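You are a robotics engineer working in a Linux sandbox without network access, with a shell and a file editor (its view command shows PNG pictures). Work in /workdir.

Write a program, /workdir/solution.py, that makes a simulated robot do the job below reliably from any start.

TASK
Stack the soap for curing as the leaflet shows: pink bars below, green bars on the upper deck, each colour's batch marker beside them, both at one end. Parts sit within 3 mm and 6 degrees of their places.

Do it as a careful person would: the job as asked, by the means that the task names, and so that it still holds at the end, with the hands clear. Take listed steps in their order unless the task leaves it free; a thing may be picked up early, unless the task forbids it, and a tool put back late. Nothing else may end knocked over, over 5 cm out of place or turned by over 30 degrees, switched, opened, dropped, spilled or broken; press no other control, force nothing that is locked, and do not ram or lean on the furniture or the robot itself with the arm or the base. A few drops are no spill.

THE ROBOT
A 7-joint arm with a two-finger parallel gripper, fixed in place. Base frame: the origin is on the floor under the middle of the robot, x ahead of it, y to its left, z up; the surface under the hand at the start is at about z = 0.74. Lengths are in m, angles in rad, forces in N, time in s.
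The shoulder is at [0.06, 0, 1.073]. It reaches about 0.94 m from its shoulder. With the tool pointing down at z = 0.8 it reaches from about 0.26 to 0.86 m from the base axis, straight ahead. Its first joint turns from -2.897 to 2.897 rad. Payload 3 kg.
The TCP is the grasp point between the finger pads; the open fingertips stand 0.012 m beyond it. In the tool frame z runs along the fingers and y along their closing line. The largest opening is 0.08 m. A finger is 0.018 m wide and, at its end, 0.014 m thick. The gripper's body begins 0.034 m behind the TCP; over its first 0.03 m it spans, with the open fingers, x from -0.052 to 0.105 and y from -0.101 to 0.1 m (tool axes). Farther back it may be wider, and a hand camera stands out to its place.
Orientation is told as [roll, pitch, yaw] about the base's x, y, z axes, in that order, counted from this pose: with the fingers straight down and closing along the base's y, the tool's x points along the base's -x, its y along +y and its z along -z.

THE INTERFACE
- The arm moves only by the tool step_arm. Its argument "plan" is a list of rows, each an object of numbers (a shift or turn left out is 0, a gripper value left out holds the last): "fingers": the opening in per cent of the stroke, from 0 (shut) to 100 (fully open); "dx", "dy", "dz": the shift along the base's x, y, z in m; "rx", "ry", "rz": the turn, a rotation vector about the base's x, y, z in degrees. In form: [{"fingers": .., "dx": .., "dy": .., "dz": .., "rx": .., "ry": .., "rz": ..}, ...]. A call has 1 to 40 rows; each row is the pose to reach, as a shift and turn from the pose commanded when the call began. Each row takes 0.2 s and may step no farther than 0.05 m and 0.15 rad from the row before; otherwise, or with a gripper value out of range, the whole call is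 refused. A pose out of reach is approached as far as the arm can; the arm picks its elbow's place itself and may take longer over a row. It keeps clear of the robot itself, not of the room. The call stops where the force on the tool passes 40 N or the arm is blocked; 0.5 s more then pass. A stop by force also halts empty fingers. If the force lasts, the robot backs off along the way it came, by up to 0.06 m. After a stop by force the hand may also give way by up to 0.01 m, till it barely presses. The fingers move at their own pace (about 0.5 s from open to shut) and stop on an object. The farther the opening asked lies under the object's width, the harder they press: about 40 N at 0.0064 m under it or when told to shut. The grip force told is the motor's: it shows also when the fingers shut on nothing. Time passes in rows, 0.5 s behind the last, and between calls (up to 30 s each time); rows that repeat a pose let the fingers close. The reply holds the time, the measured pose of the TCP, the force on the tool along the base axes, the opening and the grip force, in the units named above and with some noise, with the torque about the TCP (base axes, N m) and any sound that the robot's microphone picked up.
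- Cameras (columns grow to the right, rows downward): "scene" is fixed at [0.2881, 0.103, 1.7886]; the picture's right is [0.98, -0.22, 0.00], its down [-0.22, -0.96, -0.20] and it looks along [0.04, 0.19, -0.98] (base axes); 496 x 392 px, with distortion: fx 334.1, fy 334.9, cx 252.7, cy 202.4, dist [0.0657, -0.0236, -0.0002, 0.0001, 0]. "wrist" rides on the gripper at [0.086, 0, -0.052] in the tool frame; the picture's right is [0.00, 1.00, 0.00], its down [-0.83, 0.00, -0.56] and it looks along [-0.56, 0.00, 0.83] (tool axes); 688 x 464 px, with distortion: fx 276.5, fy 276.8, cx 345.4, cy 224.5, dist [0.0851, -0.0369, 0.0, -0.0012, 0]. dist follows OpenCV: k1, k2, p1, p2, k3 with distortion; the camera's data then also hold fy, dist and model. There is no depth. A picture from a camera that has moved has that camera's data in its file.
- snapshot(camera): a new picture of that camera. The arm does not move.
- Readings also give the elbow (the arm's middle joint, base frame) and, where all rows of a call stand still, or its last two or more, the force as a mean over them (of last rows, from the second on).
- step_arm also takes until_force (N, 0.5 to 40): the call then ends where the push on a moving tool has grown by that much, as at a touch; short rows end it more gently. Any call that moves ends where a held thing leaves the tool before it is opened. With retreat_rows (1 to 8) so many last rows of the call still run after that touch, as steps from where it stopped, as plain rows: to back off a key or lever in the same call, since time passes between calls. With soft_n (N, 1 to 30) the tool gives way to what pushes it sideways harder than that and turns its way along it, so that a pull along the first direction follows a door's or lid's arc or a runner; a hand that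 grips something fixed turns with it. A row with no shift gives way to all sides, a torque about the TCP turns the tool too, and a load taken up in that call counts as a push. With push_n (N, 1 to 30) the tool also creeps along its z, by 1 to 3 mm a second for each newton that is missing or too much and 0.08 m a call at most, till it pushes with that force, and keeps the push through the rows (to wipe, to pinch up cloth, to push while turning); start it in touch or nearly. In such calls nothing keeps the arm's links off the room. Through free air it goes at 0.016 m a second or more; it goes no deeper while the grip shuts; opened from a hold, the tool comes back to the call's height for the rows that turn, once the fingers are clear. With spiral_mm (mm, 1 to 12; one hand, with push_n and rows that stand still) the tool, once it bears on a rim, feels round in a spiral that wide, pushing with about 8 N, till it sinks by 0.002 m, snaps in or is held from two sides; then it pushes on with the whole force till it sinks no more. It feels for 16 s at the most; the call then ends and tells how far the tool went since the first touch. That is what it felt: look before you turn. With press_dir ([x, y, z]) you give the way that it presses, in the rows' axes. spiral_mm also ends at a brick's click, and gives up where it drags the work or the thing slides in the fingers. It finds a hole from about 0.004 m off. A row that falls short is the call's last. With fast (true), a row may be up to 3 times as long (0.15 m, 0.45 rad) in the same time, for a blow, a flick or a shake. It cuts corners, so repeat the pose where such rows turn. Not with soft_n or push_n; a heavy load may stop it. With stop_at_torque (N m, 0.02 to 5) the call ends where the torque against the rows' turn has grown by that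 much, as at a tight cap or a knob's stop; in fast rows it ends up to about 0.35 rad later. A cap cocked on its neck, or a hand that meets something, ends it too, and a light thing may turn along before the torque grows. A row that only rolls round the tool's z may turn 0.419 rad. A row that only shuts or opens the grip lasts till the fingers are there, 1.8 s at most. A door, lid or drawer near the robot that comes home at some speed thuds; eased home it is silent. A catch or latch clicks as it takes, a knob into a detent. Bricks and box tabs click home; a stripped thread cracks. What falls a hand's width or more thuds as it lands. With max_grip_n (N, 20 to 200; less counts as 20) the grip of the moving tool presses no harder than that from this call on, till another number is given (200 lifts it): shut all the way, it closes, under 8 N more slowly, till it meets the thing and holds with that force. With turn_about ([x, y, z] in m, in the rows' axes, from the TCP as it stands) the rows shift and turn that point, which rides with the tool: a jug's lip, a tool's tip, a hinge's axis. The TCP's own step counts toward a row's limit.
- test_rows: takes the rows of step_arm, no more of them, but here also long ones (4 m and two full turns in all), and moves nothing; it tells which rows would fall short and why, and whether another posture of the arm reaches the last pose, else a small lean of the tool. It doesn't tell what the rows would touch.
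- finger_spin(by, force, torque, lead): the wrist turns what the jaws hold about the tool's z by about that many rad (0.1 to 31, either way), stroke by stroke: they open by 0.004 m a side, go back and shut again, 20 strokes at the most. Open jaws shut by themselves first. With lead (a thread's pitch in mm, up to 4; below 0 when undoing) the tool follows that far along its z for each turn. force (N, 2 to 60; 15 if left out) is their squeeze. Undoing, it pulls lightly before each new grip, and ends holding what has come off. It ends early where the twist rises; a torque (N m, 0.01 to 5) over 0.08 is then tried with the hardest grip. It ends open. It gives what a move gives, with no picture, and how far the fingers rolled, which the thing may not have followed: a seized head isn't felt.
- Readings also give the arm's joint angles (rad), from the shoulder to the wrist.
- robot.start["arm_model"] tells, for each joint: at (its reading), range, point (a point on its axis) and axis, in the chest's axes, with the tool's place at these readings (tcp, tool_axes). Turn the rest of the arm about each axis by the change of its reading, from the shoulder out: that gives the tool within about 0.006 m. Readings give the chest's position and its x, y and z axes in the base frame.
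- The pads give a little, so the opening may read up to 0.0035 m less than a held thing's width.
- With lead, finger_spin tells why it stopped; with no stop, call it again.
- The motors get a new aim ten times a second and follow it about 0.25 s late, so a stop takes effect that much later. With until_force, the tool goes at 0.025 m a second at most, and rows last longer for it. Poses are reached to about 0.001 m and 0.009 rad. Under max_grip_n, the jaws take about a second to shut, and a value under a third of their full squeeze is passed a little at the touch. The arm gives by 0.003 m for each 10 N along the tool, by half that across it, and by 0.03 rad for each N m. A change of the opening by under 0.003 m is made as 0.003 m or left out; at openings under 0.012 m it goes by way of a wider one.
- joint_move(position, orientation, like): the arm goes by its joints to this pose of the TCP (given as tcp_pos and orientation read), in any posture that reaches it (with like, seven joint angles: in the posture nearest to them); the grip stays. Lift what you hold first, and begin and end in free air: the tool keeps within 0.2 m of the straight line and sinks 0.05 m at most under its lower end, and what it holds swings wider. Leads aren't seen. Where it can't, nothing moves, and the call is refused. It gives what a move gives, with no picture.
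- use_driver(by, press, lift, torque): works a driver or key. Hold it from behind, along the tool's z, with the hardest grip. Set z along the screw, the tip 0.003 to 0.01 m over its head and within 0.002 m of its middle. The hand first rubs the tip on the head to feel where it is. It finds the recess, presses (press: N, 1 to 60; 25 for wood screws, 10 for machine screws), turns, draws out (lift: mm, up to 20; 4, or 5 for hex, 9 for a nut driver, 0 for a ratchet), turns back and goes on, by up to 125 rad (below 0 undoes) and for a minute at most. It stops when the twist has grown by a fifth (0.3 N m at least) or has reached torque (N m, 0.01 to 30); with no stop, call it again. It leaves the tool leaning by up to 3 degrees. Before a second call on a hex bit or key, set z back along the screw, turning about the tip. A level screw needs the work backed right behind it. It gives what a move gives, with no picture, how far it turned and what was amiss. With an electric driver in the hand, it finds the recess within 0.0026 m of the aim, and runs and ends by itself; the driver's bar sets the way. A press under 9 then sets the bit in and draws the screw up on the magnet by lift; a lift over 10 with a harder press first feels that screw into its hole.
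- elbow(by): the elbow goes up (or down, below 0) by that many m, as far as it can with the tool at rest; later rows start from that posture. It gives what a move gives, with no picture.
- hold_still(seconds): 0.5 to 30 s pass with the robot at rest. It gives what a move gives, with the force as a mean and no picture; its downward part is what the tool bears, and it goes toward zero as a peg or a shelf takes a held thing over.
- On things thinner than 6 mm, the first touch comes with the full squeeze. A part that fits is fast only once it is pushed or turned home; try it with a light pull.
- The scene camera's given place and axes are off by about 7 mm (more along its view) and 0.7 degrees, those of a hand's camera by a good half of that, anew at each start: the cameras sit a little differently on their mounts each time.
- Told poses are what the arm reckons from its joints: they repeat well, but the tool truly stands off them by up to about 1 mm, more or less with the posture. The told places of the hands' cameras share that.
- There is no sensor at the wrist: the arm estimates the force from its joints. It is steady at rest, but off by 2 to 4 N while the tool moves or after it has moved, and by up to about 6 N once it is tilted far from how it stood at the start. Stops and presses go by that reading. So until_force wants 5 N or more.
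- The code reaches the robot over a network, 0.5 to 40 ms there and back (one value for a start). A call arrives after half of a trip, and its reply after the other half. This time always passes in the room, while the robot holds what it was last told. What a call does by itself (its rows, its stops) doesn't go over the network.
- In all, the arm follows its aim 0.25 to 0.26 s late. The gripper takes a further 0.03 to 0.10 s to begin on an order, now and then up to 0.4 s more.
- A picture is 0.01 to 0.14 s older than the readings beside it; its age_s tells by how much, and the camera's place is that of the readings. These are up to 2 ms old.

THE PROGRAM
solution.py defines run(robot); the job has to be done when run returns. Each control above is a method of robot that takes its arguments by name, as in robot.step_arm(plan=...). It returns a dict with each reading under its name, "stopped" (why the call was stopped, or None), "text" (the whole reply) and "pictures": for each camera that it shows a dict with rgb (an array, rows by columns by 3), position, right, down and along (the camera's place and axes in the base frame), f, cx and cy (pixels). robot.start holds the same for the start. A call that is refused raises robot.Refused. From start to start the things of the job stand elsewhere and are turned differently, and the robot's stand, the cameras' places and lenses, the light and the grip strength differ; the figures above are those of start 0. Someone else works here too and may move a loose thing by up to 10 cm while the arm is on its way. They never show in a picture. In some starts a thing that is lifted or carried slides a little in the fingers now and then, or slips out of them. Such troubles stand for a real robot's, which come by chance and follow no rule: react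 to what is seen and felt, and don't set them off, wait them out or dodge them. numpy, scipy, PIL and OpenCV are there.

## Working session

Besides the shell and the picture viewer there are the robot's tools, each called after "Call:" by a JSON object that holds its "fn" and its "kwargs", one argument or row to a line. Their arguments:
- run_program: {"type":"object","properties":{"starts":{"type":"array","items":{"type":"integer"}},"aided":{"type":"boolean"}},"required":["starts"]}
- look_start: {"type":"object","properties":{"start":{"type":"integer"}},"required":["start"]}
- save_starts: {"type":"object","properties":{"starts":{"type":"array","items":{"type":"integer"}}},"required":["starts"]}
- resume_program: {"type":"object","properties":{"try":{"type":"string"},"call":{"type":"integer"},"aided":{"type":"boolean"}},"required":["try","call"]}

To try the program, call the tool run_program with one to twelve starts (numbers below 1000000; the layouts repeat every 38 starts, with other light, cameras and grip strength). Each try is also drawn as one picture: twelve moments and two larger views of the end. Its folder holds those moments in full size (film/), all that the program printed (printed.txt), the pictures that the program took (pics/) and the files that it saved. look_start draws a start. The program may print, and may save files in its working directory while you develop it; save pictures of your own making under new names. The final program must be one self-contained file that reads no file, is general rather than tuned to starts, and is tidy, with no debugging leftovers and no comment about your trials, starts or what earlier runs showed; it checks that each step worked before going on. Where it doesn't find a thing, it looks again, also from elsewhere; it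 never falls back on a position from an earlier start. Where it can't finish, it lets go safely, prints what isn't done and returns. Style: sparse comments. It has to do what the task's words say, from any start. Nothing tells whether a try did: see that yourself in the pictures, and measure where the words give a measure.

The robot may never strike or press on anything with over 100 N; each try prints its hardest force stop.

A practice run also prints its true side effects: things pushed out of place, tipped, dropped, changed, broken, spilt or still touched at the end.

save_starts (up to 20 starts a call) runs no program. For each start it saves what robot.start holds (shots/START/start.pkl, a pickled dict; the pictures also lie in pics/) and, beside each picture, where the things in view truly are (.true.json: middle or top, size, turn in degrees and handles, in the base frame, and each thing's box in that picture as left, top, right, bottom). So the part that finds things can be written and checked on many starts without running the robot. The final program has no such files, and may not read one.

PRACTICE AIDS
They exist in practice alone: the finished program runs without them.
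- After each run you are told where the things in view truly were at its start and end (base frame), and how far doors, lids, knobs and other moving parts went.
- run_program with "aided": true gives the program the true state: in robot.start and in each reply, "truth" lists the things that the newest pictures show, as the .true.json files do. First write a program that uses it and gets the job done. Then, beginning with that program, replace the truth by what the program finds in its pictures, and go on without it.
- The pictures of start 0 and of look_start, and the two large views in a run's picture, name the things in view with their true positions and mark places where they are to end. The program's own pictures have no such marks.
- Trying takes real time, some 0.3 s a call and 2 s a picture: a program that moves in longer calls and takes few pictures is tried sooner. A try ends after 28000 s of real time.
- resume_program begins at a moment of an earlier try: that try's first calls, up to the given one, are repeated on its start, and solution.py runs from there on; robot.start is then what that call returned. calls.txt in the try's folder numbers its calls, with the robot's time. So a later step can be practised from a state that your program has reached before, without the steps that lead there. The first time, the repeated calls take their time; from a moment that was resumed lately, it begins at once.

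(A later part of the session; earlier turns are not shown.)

```bash
cd /workdir; cat src/d_plan.py
```

```text
# ---------------------------------------------------------------- clearance, grasps and routes

AMPLE, TIGHT, RUN_UP = 0.025, 0.004, 0.003
ALL_ROUND = range(0, 360, 30)
CORNERS = np.array(list(itertools.product((0, 1), repeat=3)))
FINGERTIPS = box_points(hand_boxes(0)[:10], 0.02)
HAND_CORE = np.array([(*p, 1) for spans in hand_boxes(0)[10:] + (0.007, -0.007)
                      for p in itertools.product(*(np.linspace(a, b, 2 + int((b - a) / 0.03)) for a, b in spans[:2]), spans[2, 1:])])


def box_gaps(points, boxes):
    near = points[((points > boxes[..., 0].min(0) - AMPLE) & (points < boxes[..., 1].max(0) + AMPLE)).all(1)]
    outside = np.maximum(np.maximum(boxes[:, None, :, 0] - near, near - boxes[:, None, :, 1]), 0)
    return np.sqrt((outside ** 2).sum(-1).min(1, initial=AMPLE ** 2))


# The tool's pose in the thing's frame and the room that the thing takes between the fingers, before and after they shut.
Grasp = namedtuple("Grasp", "before span after width cost")


class Place:
    """Where a thing can stand: equally good poses on a support, into which it sinks by `depth`."""

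    def __init__(self, support, pose, depth, yaws=(0, 180), wants=None, cost=0.0):
        self.support, self.depth, self.wants, self.cost = support, depth, wants, cost
        self.poses = [pose @ turn(z=a * DEG) for a in yaws]

    @property
    def point(self):
        return (self.support.T @ self.poses[0])[:3, 3]


class Move(namedtuple("Move", "cost thing grasp place pose then", defaults=[None])):
    """A thing is taken and put down; `then` is its next move, if this one only leads up to that."""

    @property
    def goal(self):
        return self.place.support.T @ self.pose


class Push(namedtuple("Push", "thing tool way")):
    """The shut fingers push a thing along a level way, from a tool pose given in its frame."""

    @property
    def goal(self):
        return shift(*self.way) @ self.thing.T


def cheapest(costs):
    return np.argsort(costs)[:np.isfinite(costs).sum()]


def grasps(kind):
    """All ways of holding a kind of thing. A standing marker may be met askew: fingers on its faces straighten it."""
    sides, all_round, square, ways = (90, -90), range(-180, 180, 15), [(0, 0)], []
    if kind == "bar":
        for y, z in itertools.product(either(0, 0.012, 0.024, 0.035), (0.007, 0.020, 0.033, 0.0455, 0.0585)):
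            shallow = min(0.044 - abs(y), z, 0.0655 - z) < 0.015
            ways.append((shift(0, y, z), sides, all_round, square, 0.026, 1.2 * shallow))
        ways += [(shift(x, y, 0.033) @ turn(y=90 * DEG), sides, all_round, square, 0.066, 0.5)
                 for x in (-0.005, 0.005) for y in (0, -0.02, 0.02, -0.032, 0.032)]
    elif kind == "marker":
        leaning, lying = either(0, 10, *range(20, 71, 5)), either(*range(40, 76, 5), 95)
        for y, z in [(0, 0.038)] + [(y, 0.043) for y in either(0, 0.011, 0.019)]:
            askew = list(itertools.product(either(0, 15, 30, 42) if abs(y) < 0.015 else either(0, 15), either(0, 16, 28)))
            ways.append((shift(0, y, z), sides, leaning, askew, 0.012, 40 * abs(y) + 60 * (z - 0.034)))
        for x, z in itertools.product(either(0, 0.008), (0.034, 0.040, 0.046)):
            askew = list(itertools.product(either(0, 10), either(0, 10)))
            ways.append((shift(x, 0, z), (0, 180), leaning, askew, 0.044, 80 * abs(x) + 60 * (z - 0.034)))
        for x, z in itertools.product(either(0.006, 0.009), (0.027, 0.034, 0.040, 0.046)):
            ways.append((shift(x, 0, z), (0, 180), lying, square, 0.044, 80 * abs(x) + 60 * abs(z - 0.040)))
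        ways += [(shift(s * 0.009, 0, 0.0255) @ turn(y=s * 90 * DEG), sides, either(0, 15, 30), square, 0.051, 2) for s in (-1, 1)]
    elif kind == "post":
        ways += [(turn(z=a * DEG) @ shift(x, 0, z), (0,), range(-90, 91, 15), square, 0.018, 100 * abs(x) + 30 * (0.095 - z))
                 for x in either(0, 0.008) for z in (0.095, 0.078, 0.061) for a in ALL_ROUND]
    else:
        ways += [(shift(0, y, -0.0042), sides, (0,), square, 0.017, 100 * abs(y)) for y in either(0, 0.005)]
        ways += [(shift(0, 0, -0.002), sides, either(10, 20), square, 0.017, 1)]
    found = []
    for T, yaws, pitches, askew, width, cost in ways:
        for yaw, pitch in itertools.product(yaws, pitches):
            across, down = T @ turn(z=yaw * DEG), DOWN @ turn(y=pitch * DEG)
            if box_gaps(apply(inv(across @ down), SHAPES[kind].cloud[::3]), hand_boxes(width)[10:]).min() > 0.006:
                for twist, roll in askew:
                    before = across @ turn(z=twist * DEG) @ turn(x=roll * DEG) @ down
                    span = 2 * abs(apply(inv(before), SHAPES[kind].solids[0].corners)[:, 1]).max() if twist or roll else width
                    extra = (0.5 + abs(twist) / 20) * bool(twist) + (roll / 11) ** 2
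                    found.append(Grasp(before, span, across @ down, width, cost + extra))
    if kind == "post":
        # Either end can become the top.
        found += [g._replace(before=shift(z=2 * PEG + POST_BODY) @ turn(x=np.pi) @ g.before) for g in found]
    return found


GRASPS = {kind: grasps(kind) for kind in ("bar", "marker", "post", "deck")}
SQUARE = {kind: [np.array(v) for v in zip(*((g.before, g.width) for g in ways if g.span == g.width))] for kind, ways in GRASPS.items()}


class Space:
    """The free room among things, above the table and before the wall behind it."""

    def __init__(self, things, table, kinematics, barred=()):
        self.things, self.clouds = things, [t.cloud for t in things]
        self.bounds = np.array([(c.min(0), c.max(0)) for c in self.clouds]).reshape(-1, 2, 3)
        self.table, self.kinematics, self.barred = table, kinematics, barred
        self.rated = {}
        self.relief, cloud = np.full((200, 200), TABLE + 0.007), np.vstack(self.clouds)
        np.maximum.at(self.relief, self.cells(cloud), cloud[:, 2])

    def cells(self, points):
        index = ((points - self.table.T[:3, 3]) / 0.008 + 100).astype(int).clip(0, 199)
        return index[..., 0], index[..., 1]

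    def near(self, points, reach):
        low, high = points.min(0) - reach, points.max(0) + reach
        met = ((self.bounds[:, 0] < high) & (self.bounds[:, 1] > low)).all(1)
        cloud = np.vstack([c for c, m in zip(self.clouds, met) if m] + [np.zeros(3)])
        return cloud[cloud[:, 2] > low[2]]

    def gaps(self, T, boxes, floor=TABLE):
        corners = apply(T, boxes[:, np.arange(3), CORNERS])
        lowest = corners[..., 2].min(1)
        to_wall = self.table.half[1] + 0.015 - apply(inv(self.table.T), corners)[..., 1].max(1)
        return np.min([box_gaps(apply(inv(T), self.near(corners.reshape(-1, 3), AMPLE)), boxes), lowest - floor, to_wall], 0)

    def reaches(self, T):
        """Whether the arm can take this pose with its forearm and wrist clear."""
        posture = self.kinematics.solve(T)
        if posture is None or any(d < 0.02 and a < 0.25 for d, a in (apart(T, B) for B in self.barred)):
            return False
        joints, axes = posture
        balls = [(joints[5] - s * axes[4], 0.08) for s in (0, 0.08, 0.16, 0.24, 0.32)] + [(joints[6], 0.07)]
        # The forearm bulges to one side.
        balls += [(joints[5] - s * axes[4] + 0.08 * axes[5], 0.066) for s in (0, 0.06, 0.12, 0.17)]
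        return all(p[2] - r > TABLE and (norm(self.near(p[None], r) - p) > r).all() for p, r in balls)

    def room(self, T, width, thing):
        """The room left when coming down to a tool pose round a thing, and the opening that leaves most."""
        body, own, room = hand_boxes(0)[10:], thing.cloud[::2], AMPLE
        poses = [backed(T, rise) for rise in (0, 0.015, 0.035, 0.06)]
        for P in poses:
            room = min(room, self.gaps(P, body).min())
            if room < TIGHT:
                return room, None
        room = min(room, *(box_gaps(apply(inv(P), own), body).min() + 0.003 for P in poses[:3]))
        options = [(min(extra / 2, *(self.gaps(P, hand_boxes(width + extra)[:10]).min() for P in poses[:3])) + 0.003, width + extra)
                   for extra in (min(0.016, 0.08 - width), 0.010, 0.0045)]
        return min(room, max(options)[0]), max(options)[1]

    def rate(self, T, width, thing):
        """The cost of the narrowness round a tool pose, inf where the hand can't go there, and the opening to use."""
        key = (np.round(T, 4) + 0).tobytes(), width
        if key not in self.rated:
            room, opening = self.room(T, width, thing)
            fine = room >= TIGHT and self.reaches(T) and self.reaches(backed(T, 0.08))
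            self.rated[key] = (max(0, 0.010 - room) / 0.004) ** 2 if fine else np.inf, opening
        return self.rated[key]

    def strain(self, tools, middles):
        """What leaning, stretching, turning the camera away and holding off the middle cost; inf where plainly blocked."""
        lean = np.arccos(np.clip(-tools[..., 2, 2], -1, 1))
        slack = self.kinematics.slack(tools)
        out = tools[..., :2, 3] - self.kinematics.shoulder[:2]
        side = tools[..., :2, 1]
        turned = np.arctan2(-(out * side).sum(-1), out[..., 0] * side[..., 1] - out[..., 1] * side[..., 0])
        cost = (lean / 0.55) ** 2 + ramp(slack, 0.012, 0) + (turned / 3) ** 2 + (norm(tools[..., :2, 3] - middles[..., :2]) / 0.04) ** 2
        fine = (lean < 76 * DEG) & (abs(tools[..., 2, 1]) < 0.6) & (slack > 0.001) & (slack < FOLDED)
        core = (tools[fine, :3] @ HAND_CORE.T).transpose(0, 2, 1)
        fine[fine] = (core[..., 2] > self.relief[self.cells(core)]).all(1)
        return np.where(fine, cost, np.inf)

    def fits(self, thing, place, pose):
        there = thing.at(place.support.T @ pose)
        return not any(there.overlaps(t) for t in self.things if not t.done and t is not place.support)

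    def move(self, thing, places, limit=np.inf, holding=None):
        """The cheapest way of bringing a thing to one of the places, or None."""
        targets = [(place, pose) for place in places for pose in place.poses if self.fits(thing, place, pose)]
        if not targets:
            return None
        standing = thing.upright and thing.T[2, 3] < TABLE + 0.002
        ways, best = [holding] if holding else [g for g in GRASPS[thing.kind] if standing or g.span == g.width], None
        first = np.array([g.cost for g in ways], float)
        if not holding:
            first += self.strain(thing.T @ np.array([g.before for g in ways]), thing.centre)
        goals = np.array([place.support.T @ pose for place, pose in targets])
        middles = (goals @ np.append(thing.shape.centre, 1))[:, :3]
        for i in cheapest(first):
            grasp = ways[i]
            if not first[i] < limit:
                break
            costs = first[i] + self.strain(goals @ grasp.after, middles) + [place.cost for place, _ in targets]
            if costs.min() < limit and not holding:
                costs += self.rate(thing.T @ grasp.before, grasp.span, thing)[0]
            for k in np.argsort(costs):
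                if not costs[k] < limit:
                    break
                cost = costs[k] + self.rate(goals[k] @ grasp.after, grasp.width, thing.at(goals[k]))[0]
                if cost < limit:
                    limit, best = cost - 0.05, Move(cost, thing, grasp, *targets[k])
        return best

    def can_take(self, thing, limit=np.inf):
        tools = thing.T @ SQUARE[thing.kind][0]
        return any(self.rate(tools[i], SQUARE[thing.kind][1][i], thing)[0] < limit for i in cheapest(self.strain(tools, thing.centre))[:60])

    def frees(self, thing, way):
        """Whether a thing can be taken once it has gone a way, and also if it falls short."""
        return all(self.can_take(thing.at(shift(*(k * way)) @ thing.T), 1) for k in (1, 1 - 0.012 / norm(way)))

    def slides(self, thing, ways):
        """How far a thing can slide along each row of ways, which begin at nought; it may graze what it lies against."""
        points = thing.cloud[::len(thing.shape.cloud) // 150] + ways[:, :, None]
        margin = self.table.margin(points).min(-1)
        free = margin > min(margin[0, 0] - 0.001, 0.02)
        for other in self.things:
            if norm(other.centre - thing.centre) < other.shape.radius + thing.shape.radius + 0.2:
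                gap = (abs(apply(inv(other.T), points) - other.shape.centre) - other.shape.half).max(-1).min(-1)
                free &= gap > min(gap[0, 0] - 0.003, 0.002)
        return np.minimum.accumulate(free, 1)

    def sweeps(self, T, way):
        """Whether the shut hand can come down to a tool pose, go along a level way and leave again."""
        end, shut = shift(*way) @ T, hand_boxes(0)
        poses = self.kinematics.between(end, T, 0.012) + [backed(P, rise) for P in (T, end) for rise in (0, 0.02, 0.04, 0.06)]
        gaps = (self.gaps(P, shut) for P in poses)
        return all(g[:10].min() > 0.0015 and g[10:].min() > TIGHT for g in gaps) and all(map(self.reaches, (T, end, backed(T, 0.06))))

    def pushers(self, thing, ahead):
        """Tool poses with the shut fingertips just behind a thing, the handiest first."""
        frame = shift(*thing.centre[:2]) @ turn(z=ahead)
        cloud, tools, costs = apply(inv(frame), thing.cloud), [], []
        for yaw, pitch in itertools.product(ALL_ROUND, either(0, 15, 30, 45)):
            R = turn(z=yaw * DEG) @ DOWN @ turn(y=pitch * DEG)
            tips = apply(R, FINGERTIPS)
            for aside, z in itertools.product(either(0, 0.006, 0.0115 * (yaw % 180 == 0)), TABLE + np.array([0.003, 0.009, 0.0155, 0.0205, 0.031])):
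                T = shift(0, aside - (R @ (0, 0, 0.012, 1))[1], z - tips[:, 2].min()) @ R
                points = apply(T, FINGERTIPS)
                met = cloud[(cloud[:, 2] > z - 0.001) & (abs(cloud[:, 1] - aside) < 0.017)]
                top = met[:, 2].max(initial=0)
                if top > z + 0.002:
                    tools.append(frame @ shift(met[:, 0].min() - points[points[:, 2] < top + 0.002, 0].max() - RUN_UP) @ T)
                    costs.append(0.006 / (top - z) + 50 * abs(aside) + 0.5 * (yaw % 90 > 0))
        tools = np.reshape(tools, (-1, 4, 4))
        tools = tools[cheapest(self.strain(tools, tools[:, :3, 3]) + costs)]
        return list(itertools.islice((T for T in tools if self.sweeps(T, np.zeros(3))), 12))

    def push(self, thing):
        """The handiest way of pushing a lying thing along one of its axes to where it can be taken, or None."""
        long = thing.T[:2, thing.shape.half.argmax()] if thing.kind == "post" else max(thing.T[:2, 1:3].T, key=norm)
        axes = np.arctan2(long[1], long[0]) + np.arange(4) * np.pi / 2
        angles, lengths = (axes[:, None] + np.arange(-20, 21, 5) * DEG).ravel(), np.arange(0, 0.19, 0.007)
        ways = lengths[:, None] * np.c_[np.cos(angles), np.sin(angles), 0 * angles][:, None]
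        costs = np.where(self.slides(thing, ways) & (lengths > 0.02), lengths + 0.1 * abs(wrap(4 * (angles - axes[0])) / 4)[:, None], np.inf)
        tools = [self.pushers(thing, ahead) if np.isfinite(part).any() else [] for ahead, part in zip(axes, np.split(costs, 4))]
        costs[np.repeat([not found for found in tools], 9)] = np.inf
        while np.isfinite(costs).any():
            i, k = np.unravel_index(costs.argmin(), costs.shape)
            costs[norm(ways - ways[i, k]) < 0.015] = np.inf
            if self.frees(thing, ways[i, k]):
                for T in tools[i // 9]:
                    if self.allows(move := Push(thing, inv(thing.T) @ T, ways[i, k])):
                        return move
        return None

    def allows(self, move):
        thing, there = move.thing, move.thing.at(move.goal)
        if isinstance(move, Push):
            return (self.sweeps(thing.T @ move.tool, move.way) and self.slides(thing, np.linspace(0, move.way, 20)[None]).all()
                    and self.frees(thing, move.way))
        grasp = move.grasp
        return (self.fits(thing, move.place, move.pose) and self.rate(thing.T @ grasp.before, grasp.span, thing)[0] < np.inf
                and self.rate(move.goal @ grasp.after, grasp.width, there)[0] < np.inf and (not move.then or self.allows(move.then)))

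    def route(self, A, B, opening, load=None):
        """Rows from A up, across and down to B, for the hand and a load (its shape and its pose in the hand), or None."""
        boxes, between = hand_boxes(opening), self.kinematics.between

        def gap(T, floor=TABLE, sag=0.0):
            hand = self.gaps(T, boxes, floor).min()
            return min(hand, self.gaps(shift(z=-sag) @ T @ load[1], load[0].boxes, floor).min()) if load else hand

        def in_front(T):
            return shift(*(-max(0, (inv(self.table.T) @ T)[1, 3] + 0.03) * self.table.T[:3, 1])) @ T

        def raised(T, height):
            return next(filter(self.reaches, (at_height(T, z) for z in np.arange(height, T[2, 3], -0.025))), T)

        halfway = between(A, B, 9, 9, 2)[0]
        centred = shift(*(apply(self.table.T, (0, -0.08, 0)) - halfway[:3, 3])) @ halfway
        for easing, height in itertools.product((9, 0.1), np.arange(max(A[2, 3], B[2, 3]), 1.25, 0.025)):
            ends = [raised(T, height) for T in (A, B)]
            gaps = np.array([gap(T, TABLE + 0.06, 0.008) for T in ends])
            if gaps.min() < (0.018 if easing > 1 else 0.003):
                continue
            if not all(gap(T) > 0.0005 for P, Q in zip((A, B), ends) for T in between(P, Q, 0.02)):
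                continue

            def clear(T):
                return gap(T, TABLE + 0.06, 0.008) > min(0.018, *(gaps - 0.002 + easing * norm(np.array(ends)[:, :3, 3] - T[:3, 3])))

            for vias in ([], [in_front(A), in_front(B)], [in_front(A), centred, in_front(B)]):
                stops = ends[:1] + [raised(T, height) for T in vias] + ends[1:]
                across = [T for P, Q in zip(stops, stops[1:]) for T in between(P, Q, 0.022, 0.1)]
                if all(clear(T) for T in across) and all(self.reaches(T) for T in across[::2]):
                    stops = [A] + stops + [B]
                    legs = [between(P, Q) for P, Q in zip(stops, stops[1:]) if max(apart(P, Q)) > 2e-4]
                    return [T for leg in legs for T in leg + leg[-1:]]
        return None

    def clear_heights(self, frame, spots, clouds):
        """For each cloud that rides with the tool, the lowest tool height at each spot (whole cells from a level frame)."""
        cell, half = 0.004, 300
        ground = apply(inv(self.table.T) @ frame, level_grid((0, 0), half * cell, 0, cell).swapaxes(0, 1))
        relief, cloud = np.where(ground[..., 1] > self.table.half[1], 2.0, TABLE), np.vstack(self.clouds)
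        np.maximum.at(relief, tuple(np.round(apply(inv(frame), cloud)[:, :2] / cell + half).astype(int).T), cloud[:, 2])
        relief = cv2.dilate(relief, cv2.getStructuringElement(cv2.MORPH_ELLIPSE, (7, 7))).astype(np.float32)
        flat, heights = np.array([len(relief), 1]), []
        for points in clouds:
            points = points[np.argsort(points[:, 2])] @ frame[:3, :3]
            offsets, lowest = np.unique(np.round(points[:, :2] / cell).astype(int) @ flat, return_index=True)
            under = relief.take(((spots + half) @ flat)[:, None] + offsets, mode="clip")
            heights.append((under - points[lowest, 2].astype(np.float32)).max(1))
        return np.array(heights, float)

    def low_route(self, A, B, opening, load):
        """Rows from A to B that keep a load low and away from the table's edges, where a fall does least harm, or None."""
        kinematics, boxes = self.kinematics, hand_boxes(opening)
        sweep = kinematics.sweep(A, B)
        shares = np.linspace(0, 1, 2 + int(sweep / 0.2))
        turns = np.array(kinematics.blend(A, B, shares))
        frame = shift(*B[:2, 3]) @ turn(z=np.arctan2(B[1, 1], B[0, 1]))
        cells = np.argwhere(np.ones((141, 141))) - 70
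        spots = apply(frame, np.c_[0.012 * cells, np.zeros(len(cells))])
        cells, spots = (a[self.table.holds(spots, -0.02)] for a in (cells, spots))
        hand, body = box_points(boxes, 0.012), apply(load[1], load[0].cloud)
        clouds = [np.vstack([apply(R, hand) - (0, 0, 0.018), apply(R, body) - (0, 0, 0.03)]) for R in turns]
        tools = np.repeat(turns[:, None], len(spots), 1)
        tools[..., :3, 3] = spots
        tools[..., 2, 3] = self.clear_heights(frame, 3 * cells, clouds)
        slack = kinematics.slack(tools)
        k, i = np.nonzero((slack > 0.003) & (slack < FOLDED - 0.005))
        if len(k) < 100:
            return None
        nodes, z = np.c_[k, cells[i]], tools[k, i, 2, 3]
        a, b = cKDTree(nodes).query_pairs(1.8, output_type="ndarray").T
        beside = z.copy()
        np.maximum.at(beside, np.r_[a, b], z[np.r_[b, a]])
        fall = (z + beside) / 2 + np.array([apply(R, body)[:, 2].min() for R in turns])[k] - TABLE
        risk = (1 + (fall / 0.04) ** 2) * (1 + 4 * ramp(self.table.margin(spots)[i] - 0.6 * fall, 0.06, 0))
        lengths = norm((nodes[a] - nodes[b]) * (0.03, 0.012, 0.012)) + abs(z[a] - z[b])
        graph = sparse.coo_matrix((lengths * (risk[a] + risk[b]), (a, b)), (len(z), len(z)))
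        ends = [np.r_[n, (inv(frame) @ T)[:2, 3] / 0.012] for n, T in ((0, A), (len(turns) - 1, B))]
        path, last = [norm(nodes - ends[0]).argmin()], norm(nodes - ends[1]).argmin()
        onward = sparse.csgraph.dijkstra(graph, False, last, True)[1]
        while onward[path[-1]] >= 0:
            path.append(onward[path[-1]])
        if norm(nodes[[path[0], path[-1]]] - ends).max() > 0.9:
            return None
        track = np.c_[shares[k], spots[i, :2], z][path[:1] + path + path[-1:]]
        track[:, 3] = ndimage.grey_closing(ndimage.maximum_filter1d(track[:, 3], 3), 11, mode="nearest")
        track[:, :3] = ndimage.gaussian_filter1d(track[:, :3], 1.2, 0, mode="nearest")
        track[[0, -1]] = [(n, *T[:2, 3], max(T[2, 3], track[-n, 3])) for n, T in ((0, A), (1, B))]
        moves = np.diff(track, axis=0)
        times = np.r_[0, np.cumsum(np.maximum(norm(moves[:, 1:]) / 0.03, abs(moves[:, 0]) * sweep / 0.12) + 1e-6)]

        def poses(count):
            values = np.array([np.interp(np.linspace(0, times[-1], count + 1), times, column) for column in track.T])
            return [shift(*p) @ R for p, R in zip(values[1:].T, kinematics.blend(A, B, values[0]))]

        def gap(T):
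            return min(self.gaps(T, boxes).min(), self.gaps(T @ load[1], load[0].boxes).min())

        across, least = poses(int(times[-1]) + 1), min(0.008, gap(A), gap(B)) - 0.003
        up, down = kinematics.between(A, across[0], 0.03), kinematics.between(across[-1], B, 0.03)
        if all(gap(T) > least for T in up + poses(2 * len(across)) + down) and all(self.reaches(T) for T in across):
            return up + across + across[-1:] + down + down[-1:]
        return None
```

```bash
cd /workdir; cat src/e_order.py src/dev.py
```

```text
# ---------------------------------------------------------------- choosing the next move

def first(options):
    return next(filter(None, options), None)


class Planner:
    def __init__(self, things, table, kinematics):
        self.things, self.table, self.kinematics, self.barred = things, table, kinematics, []
        self.base, self.deck = (next(t for t in things if t.kind == kind) for kind in ("base", "deck"))

        def level(rack, colour):
            # Every other slot comes first: without neighbours, a bar can be held farther down.
            return ([Place(rack, shift(HOLE_X, 0, -PEG), PEG, wants=("marker", colour))]
                    + [Place(rack, shift(x, 0, -SLOT_DEPTH), SLOT_DEPTH, wants=("bar", colour)) for x in SLOTS[[5, 3, 1, 4, 2, 0]]])

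        posts = [Place(self.base, shift(x, y, -PEG), PEG, ALL_ROUND, ("post", "brown"))
                 for y in (HOLE_Y, -HOLE_Y) for x in (-HOLE_X, HOLE_X)]
        top = Place(self.base, shift(z=POST_BODY + DECK_HEIGHT), PEG, wants=("deck", "wood"))
        self.steps = [level(self.base, "pink"), posts, [top], level(self.deck, "green")]

    def missing(self):
        """The places that are still empty, step by step."""
        return [[p for p in places if not any(t.place is p for t in self.things)] for places in self.steps]

    def space(self, world, *without):
        return Space([t for t in world if t not in without], self.table, self.kinematics, self.barred)

    def direct(self, world, thing, places, limit=np.inf):
        return self.space(world, thing).move(thing, places, limit)

    def parking(self, thing, stance):
        """Places where a thing can wait in one of its resting poses: spare holes, or the roomiest spots on the table."""
        others = [t for t in self.things if t is not thing]
        if thing.kind in ("marker", "post") and stance == 0 and not thing.awry:
            racks = [self.deck] * ((thing.colour == "green") == self.deck.done) + [self.base] * (thing.colour == "pink")
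            holes = [(t, hole) for t in racks for hole in HOLES]
            holes += [(t, (x, 0, HOLDER_HEIGHT)) for t in others if t.kind == "holder" for x in (-0.048, 0, 0.048)]
            places = [Place(t, shift(x, y, z - PEG), PEG, ALL_ROUND) for t, (x, y, z) in holes if t.upright]
            return [p for p in places if all(t.distance(p.point[None] + (0, 0, 0.025)) > 0.01 for t in self.things)]
        local = level_grid((0, 0), 0.4, 0, 0.02).reshape(-1, 3)
        points, cloud = apply(self.table.T, local), np.vstack([t.cloud for t in others])
        room = np.min([t.distance(points + (0, 0, 0.01)) for t in others], 0).clip(0, 0.11)
        room -= 0.3 * np.maximum(0, abs(norm(points[:, :2] - self.kinematics.shoulder[:2]) - 0.52) - 0.14)
        room = np.minimum(room, self.table.margin(points) - 0.02)
        rests = [RESTS[thing.kind][stance][0] @ turn(z=a) for a in (0, np.pi)[:1 + bool(stance)]]
        places = []
        while room.max() > 0.03 and len(places) < 12:
            k = room.argmax()
            place = Place(self.table, shift(*local[k]), 0, range(0, 360, 45), cost=1.5 * ramp(room[k], 0.1, 0.03))
            room[norm(points - points[k]) < 0.05] = 0
            near = cloud[norm(cloud - points[k]) < thing.shape.radius + 0.06]
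            place.poses = [T @ S for T in place.poses for S in rests if thing.at(self.table.T @ T @ S).distance(near).min(initial=1) > 0.012]
            places += [place] if place.poses else []
        return places

    def park(self, world, thing, suits, stances=None, holding=None):
        """The cheapest move to a waiting place, in the handiest resting pose, at which the thing passes a test, or None."""
        space = self.space(world, thing)
        for stance in range(stances or (1 if thing.upright else len(RESTS[thing.kind]))):
            places = self.parking(thing, stance)
            for _ in range(12):
                move = space.move(thing, places, holding=holding)
                if move is None:
                    break
                if onward := suits(thing.at(move.goal), stance):
                    return move if onward is True else move._replace(then=onward)
                move.place.cost += 2
                move.place.poses = [T for T in move.place.poses if apart(T, move.pose)[1] > 0.8]
        return None

    def start(self, world, thing, places, stances=None):
        """The first move of bringing a thing to one of the places, if need be by way of stops in ever handier resting poses."""
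        move, rest = self.direct(world, thing, places), [t for t in world if t is not thing]
        if move or stances == 0:
            return move
        return self.park(world, thing, lambda t, stance: self.start(rest, t, places, stance), stances)

    def push(self, world, thing):
        space = self.space(world, thing)
        return None if thing.upright or space.can_take(thing) else space.push(thing)

    def covered(self, thing):
        return self.deck.done and thing.done and thing.colour in ("pink", "brown")

    def make_way(self, thing, start, undo=False, wanted=None):
        """A move that takes away something that keeps `start`, a function of the world, from finding a move.

        With `undo`, that may be a thing that is in its place already. `wanted` is the thing that it is all for.
        """
        loose = [t for t in self.things if t.kind in ("bar", "marker", "post") and t not in (thing, wanted)
                 and (not t.done or undo and not self.covered(t))]
        world = [t for t in self.things if t not in loose]
        move, blockers = start(world), []
        if move is None:
            return None
        for t in sorted(loose, key=lambda t: (not t.done, -norm(t.centre - thing.centre))):
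            other = move if self.space(world + [t], thing).allows(move) else start(world + [t])
            if other:
                move, world = other, world + [t]
            else:
                blockers.append(t)

        def out_of_way(t, _):
            return bool(self.space(world + [t], thing).allows(move))

        return (first(self.park(self.things, t, out_of_way) for t in blockers)
                or first(self.make_way(t, lambda world: self.park(world, t, out_of_way), undo, thing) for t in blockers if not wanted))

    def retrieve(self, thing, places):
        """A move toward setting up a thing that has fallen over: in its place if that is due, else anywhere."""
        due = [p for p in places if p.wants == thing.sort][:4 if thing.kind == "post" else 1]
        spare = self.parking(thing, 0)
        for place in spare:
            place.cost += 3

        starts = [lambda world: self.start(world, thing, due + spare), lambda world: self.push(world, thing)]
        return first(start(self.things) for start in starts) or first(self.make_way(thing, start, undo) for undo in (False, True) for start in starts)

    def look_ahead(self):
        """A move that saves a green thing from ending out of reach beside the finished rack."""
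        deck = self.deck.at(self.base.T @ self.steps[2][0].poses[0])
        future = [deck] + [Thing("post", "brown", self.base.T @ p.poses[0]) for p in self.steps[1]]
        future += [t for t in self.things if t.kind not in ("post", "deck")]

        def easy(thing, world):
            place, limit = (self.steps[3][3], 3.8) if thing.kind == "bar" else (self.steps[3][0], 7)
            return self.direct(world, thing, [Place(deck, place.poses[0], place.depth)], limit) is not None

        while gone := [t for t in future if t.colour == "green" and easy(t, future)]:
            future = [t for t in future if t not in gone]
        for thing in [t for t in future if t.colour == "green"]:
            def start(world):
                return self.park(world, thing, lambda t, _: easy(t, [other for other in future if other is not thing]))

            if move := start(self.things) or self.make_way(thing, start):
                return move
        return None

    def aside(self, held, grasp):
        move = self.park(self.things, held, lambda *_: True, len(RESTS[held.kind]), grasp)
        if move is None:
            raise Failure(f"there is no room for putting down the {held}")
        return move

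    def next_move(self, held, grasp):
        number, places = next((k, places) for k, places in enumerate(self.missing()) if places)
        if held:
            goals = [p for p in places if p.wants == held.sort and not held.awry][:1]
            return self.space(self.things, held).move(held, goals, holding=grasp) or self.aside(held, grasp)
        for thing in self.things:
            if thing.strayed and not thing.upright and (move := self.retrieve(thing, places)):
                return move
        if number in (1, 2) and (move := self.look_ahead()):
            return move
        errands = [(place, [t for t in self.things if t.sort == place.wants and not t.done])
                   for k, place in enumerate(places) if place.wants not in [p.wants for p in places[:k]]]
        for place, things in errands:
            move, limit = None, np.inf
            for thing in things:
                carry = 2 * norm(thing.centre - place.point)
                if better := self.direct(self.things, thing, [place], limit - carry):
                    move, limit = better, better.cost + carry
            if move:
                return move
        pairs = [(thing, place) for place, things in errands[::-1] for thing in things]
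        move = (first(self.start(self.things, thing, [place]) for thing, place in pairs)
                or first(self.make_way(thing, lambda world: self.start(world, thing, [place])) for thing, place in pairs)
                or first(self.retrieve(thing, places) for thing, _ in pairs if not thing.upright))
        if move:
            return move
        raise Failure(f"there is no room or reach for moving the {errands[0][1][0]}")


# ---- development wrapper
import pickle as _pk, time as _tm
_LINES = []
DROP = {}
def _fmt(v):
    if isinstance(v, (float, np.floating)): return '%.2f' % v
    if isinstance(v, tuple) and len(v) == 2 and isinstance(v[0], float): return '%.1fmm/%.1f°' % (1000 * v[0], v[1] / DEG)
    if isinstance(v, (list, np.ndarray)): return '(' + ' '.join('%.1f' % x for x in v) + ')'
    return str(v)
def log(tag, thing, **kw):
    _LINES.append('[%d] %s %s ' % (len(_REC.log) - 1, tag, thing) + ' '.join(k + '=' + _fmt(v) for k, v in kw.items()))
_print = print
def print(*a):
    _LINES.append('[%d] ** ' % (len(_REC.log) - 1) + ' '.join(map(str, a))); _print(_LINES[-1][:200])
class _Rec:
    def __init__(s, robot):
        s._r = robot; s.start = robot.start; s.Refused = robot.Refused; s.log = [('start', {}, s._slim(robot.start))]; s.job = None
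    def _slim(s, r):
        r = dict(r); r['pictures'] = {k: {a: (cv2.imencode('.png', b)[1] if a == 'rgb' else b) for a, b in p.items()} for k, p in r.get('pictures', {}).items()}
        return r
    def _drop(s, kw):
        j, plan = s.job, kw['plan']
        if 'rng' not in s.__dict__: s.rng = np.random.default_rng(int(1e4 * abs(s.start['pictures']['wrist']['f'])))
        if not j.held or len(plan) < 6 or 'until_force' in kw or s.rng.random() > DROP.get(j.held.kind, 0): return None
        k = s.rng.integers(1, len(plan) - 1); rows = [dict(r) for r in plan[:k + 2]]
        for r in rows[k:]: r['fingers'] = min(100, (j.arm.width + 0.004) / 0.0008)
        r = s._r.step_arm(plan=rows); print('DROP', j.held, 'row', k, 'of', len(plan), np.round(r['tcp_pos'], 3))
        s._r.hold_still(seconds=0.5)
        r = s._r.step_arm(plan=[{'fingers': 0}]); r['stopped'] = 'the held thing left the tool' if r['width'] < 0.005 else 'dev'
        return r
    def __getattr__(s, name):
        def call(**kw):
            r = s._drop(kw) if name == 'step_arm' and DROP else None
            r = r or getattr(s._r, name)(**kw); s.log.append((name, kw, s._slim(r))); j = s.job
            if name == 'snapshot' and j:
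                s.log[-1][2]['state'] = dict(things=[(t.kind, t.colour, t.T.copy(), t.done) for t in j.things], moves=j.moves, held=j.things.index(j.held) if j.held else None,
                                             fix=j.fix, cast=j.cast, table=j.planner.table.T if j.planner else None)
            if r.get('stopped') and 'as much as was asked' not in r['stopped']: print('STOP', r['stopped'])
            for k in r:
                if 'sound' in k or 'hear' in k: _LINES.append('[%d] SOUND %s' % (len(s.log) - 1, r[k]))
            return r
        return call
_init = Job.__init__
def _new_init(self, robot):
    _init(self, robot); robot.job = self
Job.__init__ = _new_init
_run = run
def run(robot):
    global _REC
    _REC = rec = _Rec(robot); t0 = _tm.time()
    try: _run(rec)
    finally:
        _pk.dump(rec.log, open('log.pkl', 'wb')); open('log.txt', 'w').write('\n'.join(_LINES) + '\n')
        _print('%d calls, %d pictures, %.0f s, cpu %.0f s' % (len(rec.log), sum(e[0] == 'snapshot' for e in rec.log), _tm.time() - t0, _tm.process_time()))
```

```bash
cd /workdir; cat src/f_job.py
```

```text
# ---------------------------------------------------------------- the job

PARTS = ([("bar", "pink"), ("bar", "green")] * 6 + [("marker", "pink"), ("marker", "green")]
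         + [("post", "brown")] * 4 + [("holder", "wood")] * 2 + [("base", "wood"), ("deck", "wood")])
# A spot to look at (from the middle of the base's foot), the way to face in degrees, and the camera's height over it.
TABLE_VIEWS = [((-0.17, -0.13, 0), 90, 0.34), ((-0.31, -0.06, 0), 70, 0.34), ((-0.30, 0.11, 0), 90, 0.34),
               ((-0.02, -0.06, 0), 15, 0.27), ((0.02, -0.08, 0), 175, 0.27),
               ((0.30, 0.11, 0), 90, 0.34), ((0.31, -0.06, 0), 110, 0.34), ((0.17, -0.13, 0), 90, 0.34)]
STACK_VIEWS = [((0.08, -0.02, 0.14), 90, 0.22), ((-0.08, -0.02, 0.14), 90, 0.22)]
SNUG = (0.0002, 0.0002, 0.0002, 0.002, 0.002, 0.002)
PROBES = 0.0025 * np.array([(0, 0), (0, 0), (1, 0), (-1, 0), (0, 1), (0, -1), (2, 0), (-2, 0)])


class Job:
    def __init__(self, robot):
        self.robot, self.arm = robot, Arm(robot)
        self.kinematics = self.arm.kinematics
        picture = robot.start["pictures"]["wrist"]
        self.cast, self.fix = colour_cast(picture), np.eye(4)
        self.first = View(picture, self.cast, tool=self.arm.T, opening=self.arm.width)
        self.mount = inv(self.arm.T) @ self.first.told
        self.things, self.planner = [], None
        self.held = self.grasp = self.gripped = self.in_hand = None
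        self.begun, self.moves, self.alarms, self.redone = False, 0, Counter(), Counter()

    # -- looking

    def look(self):
        if self.held:
            self.held.T = self.arm.T @ self.in_hand
        return View(self.robot.snapshot(camera="wrist")["pictures"]["wrist"], self.cast, self.fix, self.arm.T, self.arm.width)

    def others(self, *things):
        return [t for t in self.things if t not in things]

    def viewpoint(self, spot, yaw, height, pitch):
        """The tool pose at which the hand camera has a spot in the middle of its picture."""
        R = turn(z=yaw) @ turn(y=pitch) @ DOWN
        camera = R @ self.mount
        return shift(*(spot + camera[:3, 2] * height / camera[2, 2] - camera[:3, 3])) @ R

    def find_table(self):
        """Finds the racks, the leaflet and the table from high above."""
        picture = self.robot.start["pictures"]["scene"]
        scene = View(picture, colour_cast(picture))
        centre = table_centre([scene, self.first])
        self.arm.move(at_height(self.arm.T, max(1.13, self.arm.T[2, 3])))
        for swing in (0, 0.25, -0.25, 0.6, -0.6):
            ahead = self.arm.T[:3, 3] if centre is None else centre
            yaw = self.kinematics.bearing(shift(*ahead)) + swing
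            away = turn(z=yaw)[:3, 0]
            far = np.clip(norm((ahead - self.kinematics.shoulder)[:2]), 0.5, 0.7)
            spot = np.append((self.kinematics.shoulder + far * away)[:2], TABLE)
            self.arm.move(self.viewpoint(spot, yaw, 0.5, 12 * DEG), rest=1)
            view = self.look()
            racks = find_racks(view, spot, away)
            leaflet = racks and find_leaflet([view, scene], racks[0])
            if leaflet:
                self.things += [*racks, leaflet]
                self.planner = Planner(self.things, Table([view, scene], leaflet), self.kinematics)
                return view
        raise Failure("the rack and the leaflet aren't in sight")

    def visit(self, spot, yaw, height, pitches):
        """A picture of a spot from about this side and height, in a list that is empty if the hand can't go there."""
        space = self.planner.space(self.things, self.held)
        for rise, pitch in itertools.product((0, 0.06, 0.12), pitches):
            T = self.viewpoint(spot, yaw, height + rise, pitch * DEG)
            if space.reaches(T) and space.gaps(T, hand_boxes(0.08)).min() > 0.02 and (rows := self.route(T, 0.08)):
                self.follow(rows, 0.08)
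                view = self.look()
                if self.held:
                    view.hide(self.held)
                return [view]
        return []

    def tour(self, stations, swing=0):
        """Pictures from the stations, turned round their spots by `swing` degrees."""
        base = self.planner.base.T @ shift(z=-BASE_HEIGHT)
        return [view for spot, yaw, height in stations
                for view in self.visit(apply(base, spot), heading(base) + (yaw + swing) * DEG, height, (12, 0, -12, -24))]

    def examine(self, thing, views):
        """Finds a thing anew from close by, from all sides."""
        middle = self.kinematics.bearing(thing.T)
        yaws = sorted(middle + wrap(heading(thing.T) + a * DEG - middle) for a in (0, 90, 180, 270))
        close = [view for yaw in yaws for view in self.visit(thing.centre, yaw, 0.19, (0, -12, 12, -24, 24))]
        self.things.remove(thing)
        views, others = close + views * (len(close) < 3), self.others(self.held)
        for found in search(views, [thing.sort], others, self.planner.table, (2,)):
            if found.kind == "bar":
                found.T = right_way_up(found, views, others)
            log("examined", found, n=len(close), at=1000 * found.centre, z=found.T[2, :3])
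            found.strayed = self.begun
            self.things.append(found)

    def find_anew(self, thing):
        self.examine(thing, [])
        if self.lost():
            raise Setback(f"the {thing} has gone astray")

    def first_survey(self):
        views, racks = [self.find_table()], self.things[:2]
        for swing in (0, 25, -25):
            views += self.tour(TABLE_VIEWS, swing)
            fix = calibrate(views, racks)
            if fix is not None:
                self.fix = fix
                leaflet = self.things[2]
                leaflet.T = (find_leaflet(views, racks[0]) or leaflet).T
                self.planner.table = Table(views, leaflet)
                return self.take_stock(views) or self.survey()
        raise Failure("the holes of the rack can't be made out")

    def survey(self):
        for swing in (0, 25, -25):
            if self.take_stock(self.tour(TABLE_VIEWS + STACK_VIEWS * self.planner.deck.done, swing)):
                return
        raise Failure("can't find the " + ", ".join(str(Thing(*sort, None)) for sort in self.lost()))

    def lost(self):
        return list((Counter(PARTS) - Counter(t.sort for t in self.things)).elements())

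    def take_stock(self, views):
        """Brings the known things up to date and searches for the rest. Returns whether all are known."""
        for thing in self.others(self.held):
            if thing.kind != "leaflet" and not self.planner.covered(thing):
                trial, others = thing.at(thing.T), self.others(thing, self.held)
                support = fit(trial, views, others, ON_TABLE)
                fill, seen = filling(trial, views, others)
                log("stock", thing, sup=support, fill=fill, seen=seen, moved=apart(trial.T, thing.T))
                distance, angle = apart(trial.T, thing.T)
                settled = thing.place or any(t.place and t.place.support is thing for t in self.things)
                unmoved = settled or support > 0.35 and fill > 0.7 and distance < 0.002 and angle < 2 * DEG
                if seen > 0.6 and (fill < 0.4 or not unmoved and not sure(thing, support)):
                    self.things.remove(thing)
                elif support > 0.5 and (distance > 0.005 or angle > 6 * DEG and thing.kind != "post") or not settled and thing is not self.planner.base:
                    thing.T, thing.place = trial.T, None
                    self.settle(thing)
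        doubtful = []
        for thing, plain in search(views, self.lost(), self.others(self.held), self.planner.table).items():
            if thing.kind in ("base", "deck"):
                self.find_again(thing)
            else:
                self.things.append(thing)
                doubtful += [thing] * (not plain or self.begun)
        for thing in doubtful:
            self.examine(thing, views)
        return not self.lost()

    def find_again(self, found):
        rack = getattr(self.planner, found.kind)
        turned = found.T @ turn(z=np.pi)
        rack.T, rack.place = min(found.T, turned, key=lambda T: apart(T, rack.T)[1]), None
        self.things.insert(0, rack)
        self.settle(rack)

    def check(self, view, spot):
        """Makes sure that the things round a spot are where they are thought to be, and no others."""
        if self.alarms[self.moves] >= 2:
            return
        for thing in self.others(self.held):
            if thing.kind != "leaflet" and not self.planner.covered(thing) and norm(thing.centre - spot) < 0.15 + thing.shape.radius:
                fill, seen = filling(thing, [view], self.others(thing))
                if seen > 0.4 and fill < 0.25:
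                    self.alarms[self.moves] += 1
                    raise Setback(f"the {thing} isn't where it was")
        if stray_area(view, self.things, spot) > 2.5e-4:
            self.alarms[self.moves] += 1
            raise Setback("something new is in the way")

    def locate(self, thing, view, margin):
        """Measures a thing's pose anew and takes it over if it fits better by the margin; what stands on it moves along."""
        same, moved, others = thing.at(thing.T), thing.at(thing.T), self.others(thing)
        kept = fit(same, [view], others, SNUG, (0.002, 0.001))
        best = refit(moved, [view], others, ON_TABLE, NUDGES)
        log("locate", thing, kept=kept, best=best, moved=apart(moved.T, thing.T))
        if max(kept, best) < 0.3:
            raise Setback(f"the {thing} isn't where it was")
        if best > kept + margin:
            thing.T = moved.T
            self.settle(thing)

    def settle(self, support):
        for thing in self.things:
            if thing.place and thing.place.support is support:
                thing.T = support.T @ thing.pose
                self.settle(thing)

    def watch_load(self):
        view, thing = self.look(), self.held
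        thing.T, plain = find_slide(thing.at(view.tool @ self.gripped), view)
        self.in_hand, thing.awry = inv(view.tool) @ thing.T, not plain
        return view

    # -- moving

    def route(self, T, opening, low=False):
        space = self.planner.space(self.things, self.held)
        if not self.held:
            return space.route(self.arm.aim, T, max(opening, self.arm.width))
        carry = self.arm.aim, T, self.arm.width, (self.held.shape, self.in_hand)
        return low and space.low_route(*carry) or space.route(*carry)

    def follow(self, rows, opening=None, **options):
        stopped = self.arm.follow(rows, None if self.held else opening, **options)
        self.mind_load()
        if stopped:
            raise Setback(f"the arm stopped: {stopped}")

    def mind_load(self):
        if self.held and (self.arm.width < 0.006 or "left the tool" in (self.arm.reply["stopped"] or "")):
            thing, self.held = self.held, None
            self.things.remove(thing)
            raise Setback(f"the {thing} slipped out")

    def travel(self, T, opening=None):
        awkward = -T[2, 2] < np.cos(22 * DEG) or self.kinematics.slack(T) < 0.06
        if awkward:
            self.arm.lift_elbow()
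        rows = self.route(T, opening, low=True)
        log("travel", self.held, rows=len(rows or ()), top=1000 * max(P[2, 3] for P in rows or [T]))
        stopped = rows and self.arm.follow(rows, None if self.held else opening)
        self.mind_load()
        distance, angle = apart(self.arm.T, T)
        if stopped or distance > 0.006 or angle > 0.04:
            self.planner.barred.append(T)
            raise Setback(f"the arm doesn't get there: {stopped or 'no free way'}")
        if awkward:
            self.arm.lift_elbow()

    def rise(self, height):
        self.follow(self.kinematics.between(self.arm.aim, backed(self.arm.aim, height), 0.015))

    def pick(self, move):
        thing, grasp = move.thing, move.grasp
        planned = thing.T @ grasp.before
        opening = self.planner.space(self.things, thing).rate(planned, grasp.span, thing)[1]
        hover = np.clip(thing.cloud[:, 2].max() + 0.045 - planned[2, 3], max(0.05, TABLE + 0.095 - planned[2, 3]), 0.08)
        self.travel(backed(planned, hover), opening)
        view = self.look()
        self.check(view, thing.centre)
        self.locate(thing, view, -0.05)
        T = thing.T @ grasp.before
        if apart(T, planned)[0] > 0.003 and not self.planner.space(self.things, thing).allows(move):
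            raise Setback(f"the {thing} has shifted")
        if self.arm.move(backed(T, hover - 0.005), T, rest=1, until_force=10):
            self.planner.barred.append(T)
            self.rise(0.06)
            raise Setback(f"the hand met something on its way down to the {thing}")
        self.arm.grip(0)
        off = inv(self.arm.T) @ T
        log("grip", thing, width=1000 * self.arm.width, off=1000 * off[:3, 3], r=rotvec(off) / DEG, lean=np.arccos(-T[2, 2]) / DEG, at=1000 * grasp.after[:3, 3])
        if abs(self.arm.width - grasp.width) > 0.004:
            self.arm.grip(opening)
            self.rise(0.06)
            raise Setback(f"the grip on the {thing} failed")
        self.held, self.grasp, thing.place = thing, grasp, None
        self.gripped = self.in_hand = shift(off[0, 3], 0, off[2, 3]) @ inv(grasp.after)
        self.rise(0.025)

    def push(self, move):
        thing = move.thing
        self.travel(backed(thing.T @ move.tool, 0.06), 0)
        view = self.look()
        self.check(view, thing.centre)
        T = thing.T @ move.tool
        if self.arm.move(backed(T, 0.04), T, rest=1, until_force=7):
            self.planner.barred.append(T)
            self.rise(0.06)
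            raise Setback(f"the hand met something on its way down behind the {thing}")
        stopped = self.arm.move(shift(*move.way) @ T, until_force=10)
        thing.T = shift(*(self.arm.T - T)[:2, 3]) @ thing.T
        log("pushed", thing, stopped=bool(stopped), way=1000 * move.way, at=1000 * thing.centre, lean=np.arccos(-T[2, 2]) / DEG)
        self.moves += 1
        self.arm.move(shift(*(-RUN_UP * move.way / norm(move.way))) @ self.arm.aim)
        self.rise(0.06)
        self.find_anew(thing)

    def lower(self, move, offset):
        """Lowers the held thing till it touches, giving way sideways in a hole. Returns how far it is from its seat."""
        depth = move.place.depth
        T = shift(*apply(turn(z=heading(self.arm.aim)), (*offset, 0))) @ move.goal @ inv(self.in_hand)
        above, lowest = shift(z=depth + 0.005) @ T, min(T[2, 3], (move.goal @ self.grasp.after)[2, 3]) - 0.004
        if move.thing.awry:
            above, lowest = at_height(T, max(above[2, 3], self.arm.aim[2, 3])), lowest - 0.004
        self.follow(self.kinematics.between(self.arm.aim, above, 0.01) + [above])
        off = inv(T) @ self.arm.T
        short = np.inf
        for force in (8, 12, 12):
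            touched = self.arm.move(at_height(T, lowest), until_force=force)
            self.mind_load()
            before, short = short, self.arm.T[2, 3] - T[2, 3]
            log("down", move.thing, off=1000 * off[:3, 3], r=rotvec(off) / DEG, touched=bool(touched), short=1000 * short, f=self.arm.reply["force"])
            if not 0.002 < short < min(depth - 0.002, before - 0.0006):
                break
            T = shift(*np.clip(2e-4 * np.array(self.arm.reply["force"][:2]), -0.002, 0.002)) @ at_height(self.arm.T, T[2, 3])
        if abs(short) > 0.002 and depth:
            self.watch_load()
        return (self.arm.T @ self.in_hand)[2, 3] - move.goal[2, 3]

    def put(self, move):
        thing, place = move.thing, move.place
        self.travel(shift(z=place.depth + 0.032) @ move.goal @ inv(self.in_hand))
        view = self.watch_load()
        self.check(view, place.point)
        if place.depth and thing.kind != "deck":
            self.locate(place.support, view, 0.08)
        space = self.planner.space(self.things, thing)
        opening = space.rate(move.goal @ inv(self.in_hand), self.grasp.width, thing.at(move.goal))[1]
        if opening is None or thing.awry and place.depth and thing.kind == "bar":
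            raise Misfit(f"the {thing} has turned in the fingers")
        for count, offset in enumerate(PROBES, 1):
            short = self.lower(move, offset)
            if short < 0.0045 or not place.depth:
                break
            self.rise(0.006)
            if thing.awry and count > 1 or count == len(PROBES):
                self.rise(0.02)
                raise (Misfit if thing.awry else Setback)(f"the {thing} doesn't go in")
        self.arm.grip(opening)
        thing.T, thing.place, thing.pose, self.held = move.goal, place, move.pose, None
        self.moves += 1
        self.rise(0.05)
        if not place.depth and (thing.awry or abs(short) > 0.0045) and thing.kind != "deck":
            return self.find_anew(thing)
        thing.awry = False
        self.inspect(thing)

    def inspect(self, thing):
        """Looks at a thing that was just put down; if it is off its place, it will be taken up again."""
        view, found = self.look(), thing.at(thing.T)
        support = fit(found, [view], self.others(thing), ON_TABLE)
        distance, angle = apart(found.T, thing.T)
        log("put", thing, sup=support, d=1000 * (inv(thing.T) @ found.T)[:3, 3], r=rotvec(inv(thing.T) @ found.T) / DEG)
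        if support < 0.3:
            raise Setback(f"the {thing} doesn't stand as it should")
        crooked = distance > 0.0027 and thing.kind == "bar" or angle > 3.5 * DEG and thing.kind == "marker"
        if not thing.done or crooked and self.redone[thing] < 2 and self.planner.direct(self.others(thing), found, [thing.place]):
            self.redone[thing] += thing.done
            thing.T, thing.place = found.T, None

    def holding(self):
        return self.held and self.grasp._replace(after=inv(self.in_hand))

    def put_aside(self):
        self.put(self.planner.aside(self.held, self.holding()))

    def recover(self, count):
        self.rise(max(0.01, TABLE + 0.13 - self.arm.T[2, 3]))
        if self.held and (count in (2, 4) or self.held is self.planner.deck):
            self.held.awry |= count == 4
            self.put_aside()
        self.survey()

    def let_go(self):
        """Puts down what the hand holds, on a spare place or else right below."""
        try:
            if self.held:
                self.put_aside()
        except (Failure, Setback):
            if self.held:
                self.arm.move(at_height(self.arm.aim, TABLE + 0.013), until_force=8)
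                self.arm.grip(self.arm.width + 0.006)
                self.arm.move(shift(z=0.08) @ self.arm.aim)

    def next_move(self):
        try:
            return self.planner.next_move(self.held, self.holding())
        except Failure:
            if not self.planner.barred:
                raise
            self.planner.barred.clear()
            return self.next_move()

    def work(self):
        self.first_survey()
        self.begun, setbacks, unsure = True, Counter(), False
        while self.moves < 70 and setbacks[self.moves] < 6:
            try:
                if unsure:
                    self.recover(setbacks[self.moves])
                    unsure = False
                if not any(self.planner.missing()):
                    for view in self.tour(STACK_VIEWS):
                        self.check(view, self.planner.deck.centre)
                    return
                move = self.next_move()
                if isinstance(move, Push):
                    self.push(move)
                    continue
                log("MOVE", move.thing, cost=move.cost, to=move.place.wants or getattr(move.place.support, "kind", "table"))
                if not self.held:
                    self.pick(move)
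                self.put(move)
            except Setback as setback:
                print(f"Setback: {setback}.")
                setbacks[self.moves] += 1
                unsure = unsure or not isinstance(setback, Misfit)
        raise Failure("too many setbacks")


def run(robot):
    job = Job(robot)
    try:
        job.work()
        print("The stack is complete.")
    except (Failure, Setback) as failure:
        job.let_go()
        print(f"Not finished: {failure}.")
```

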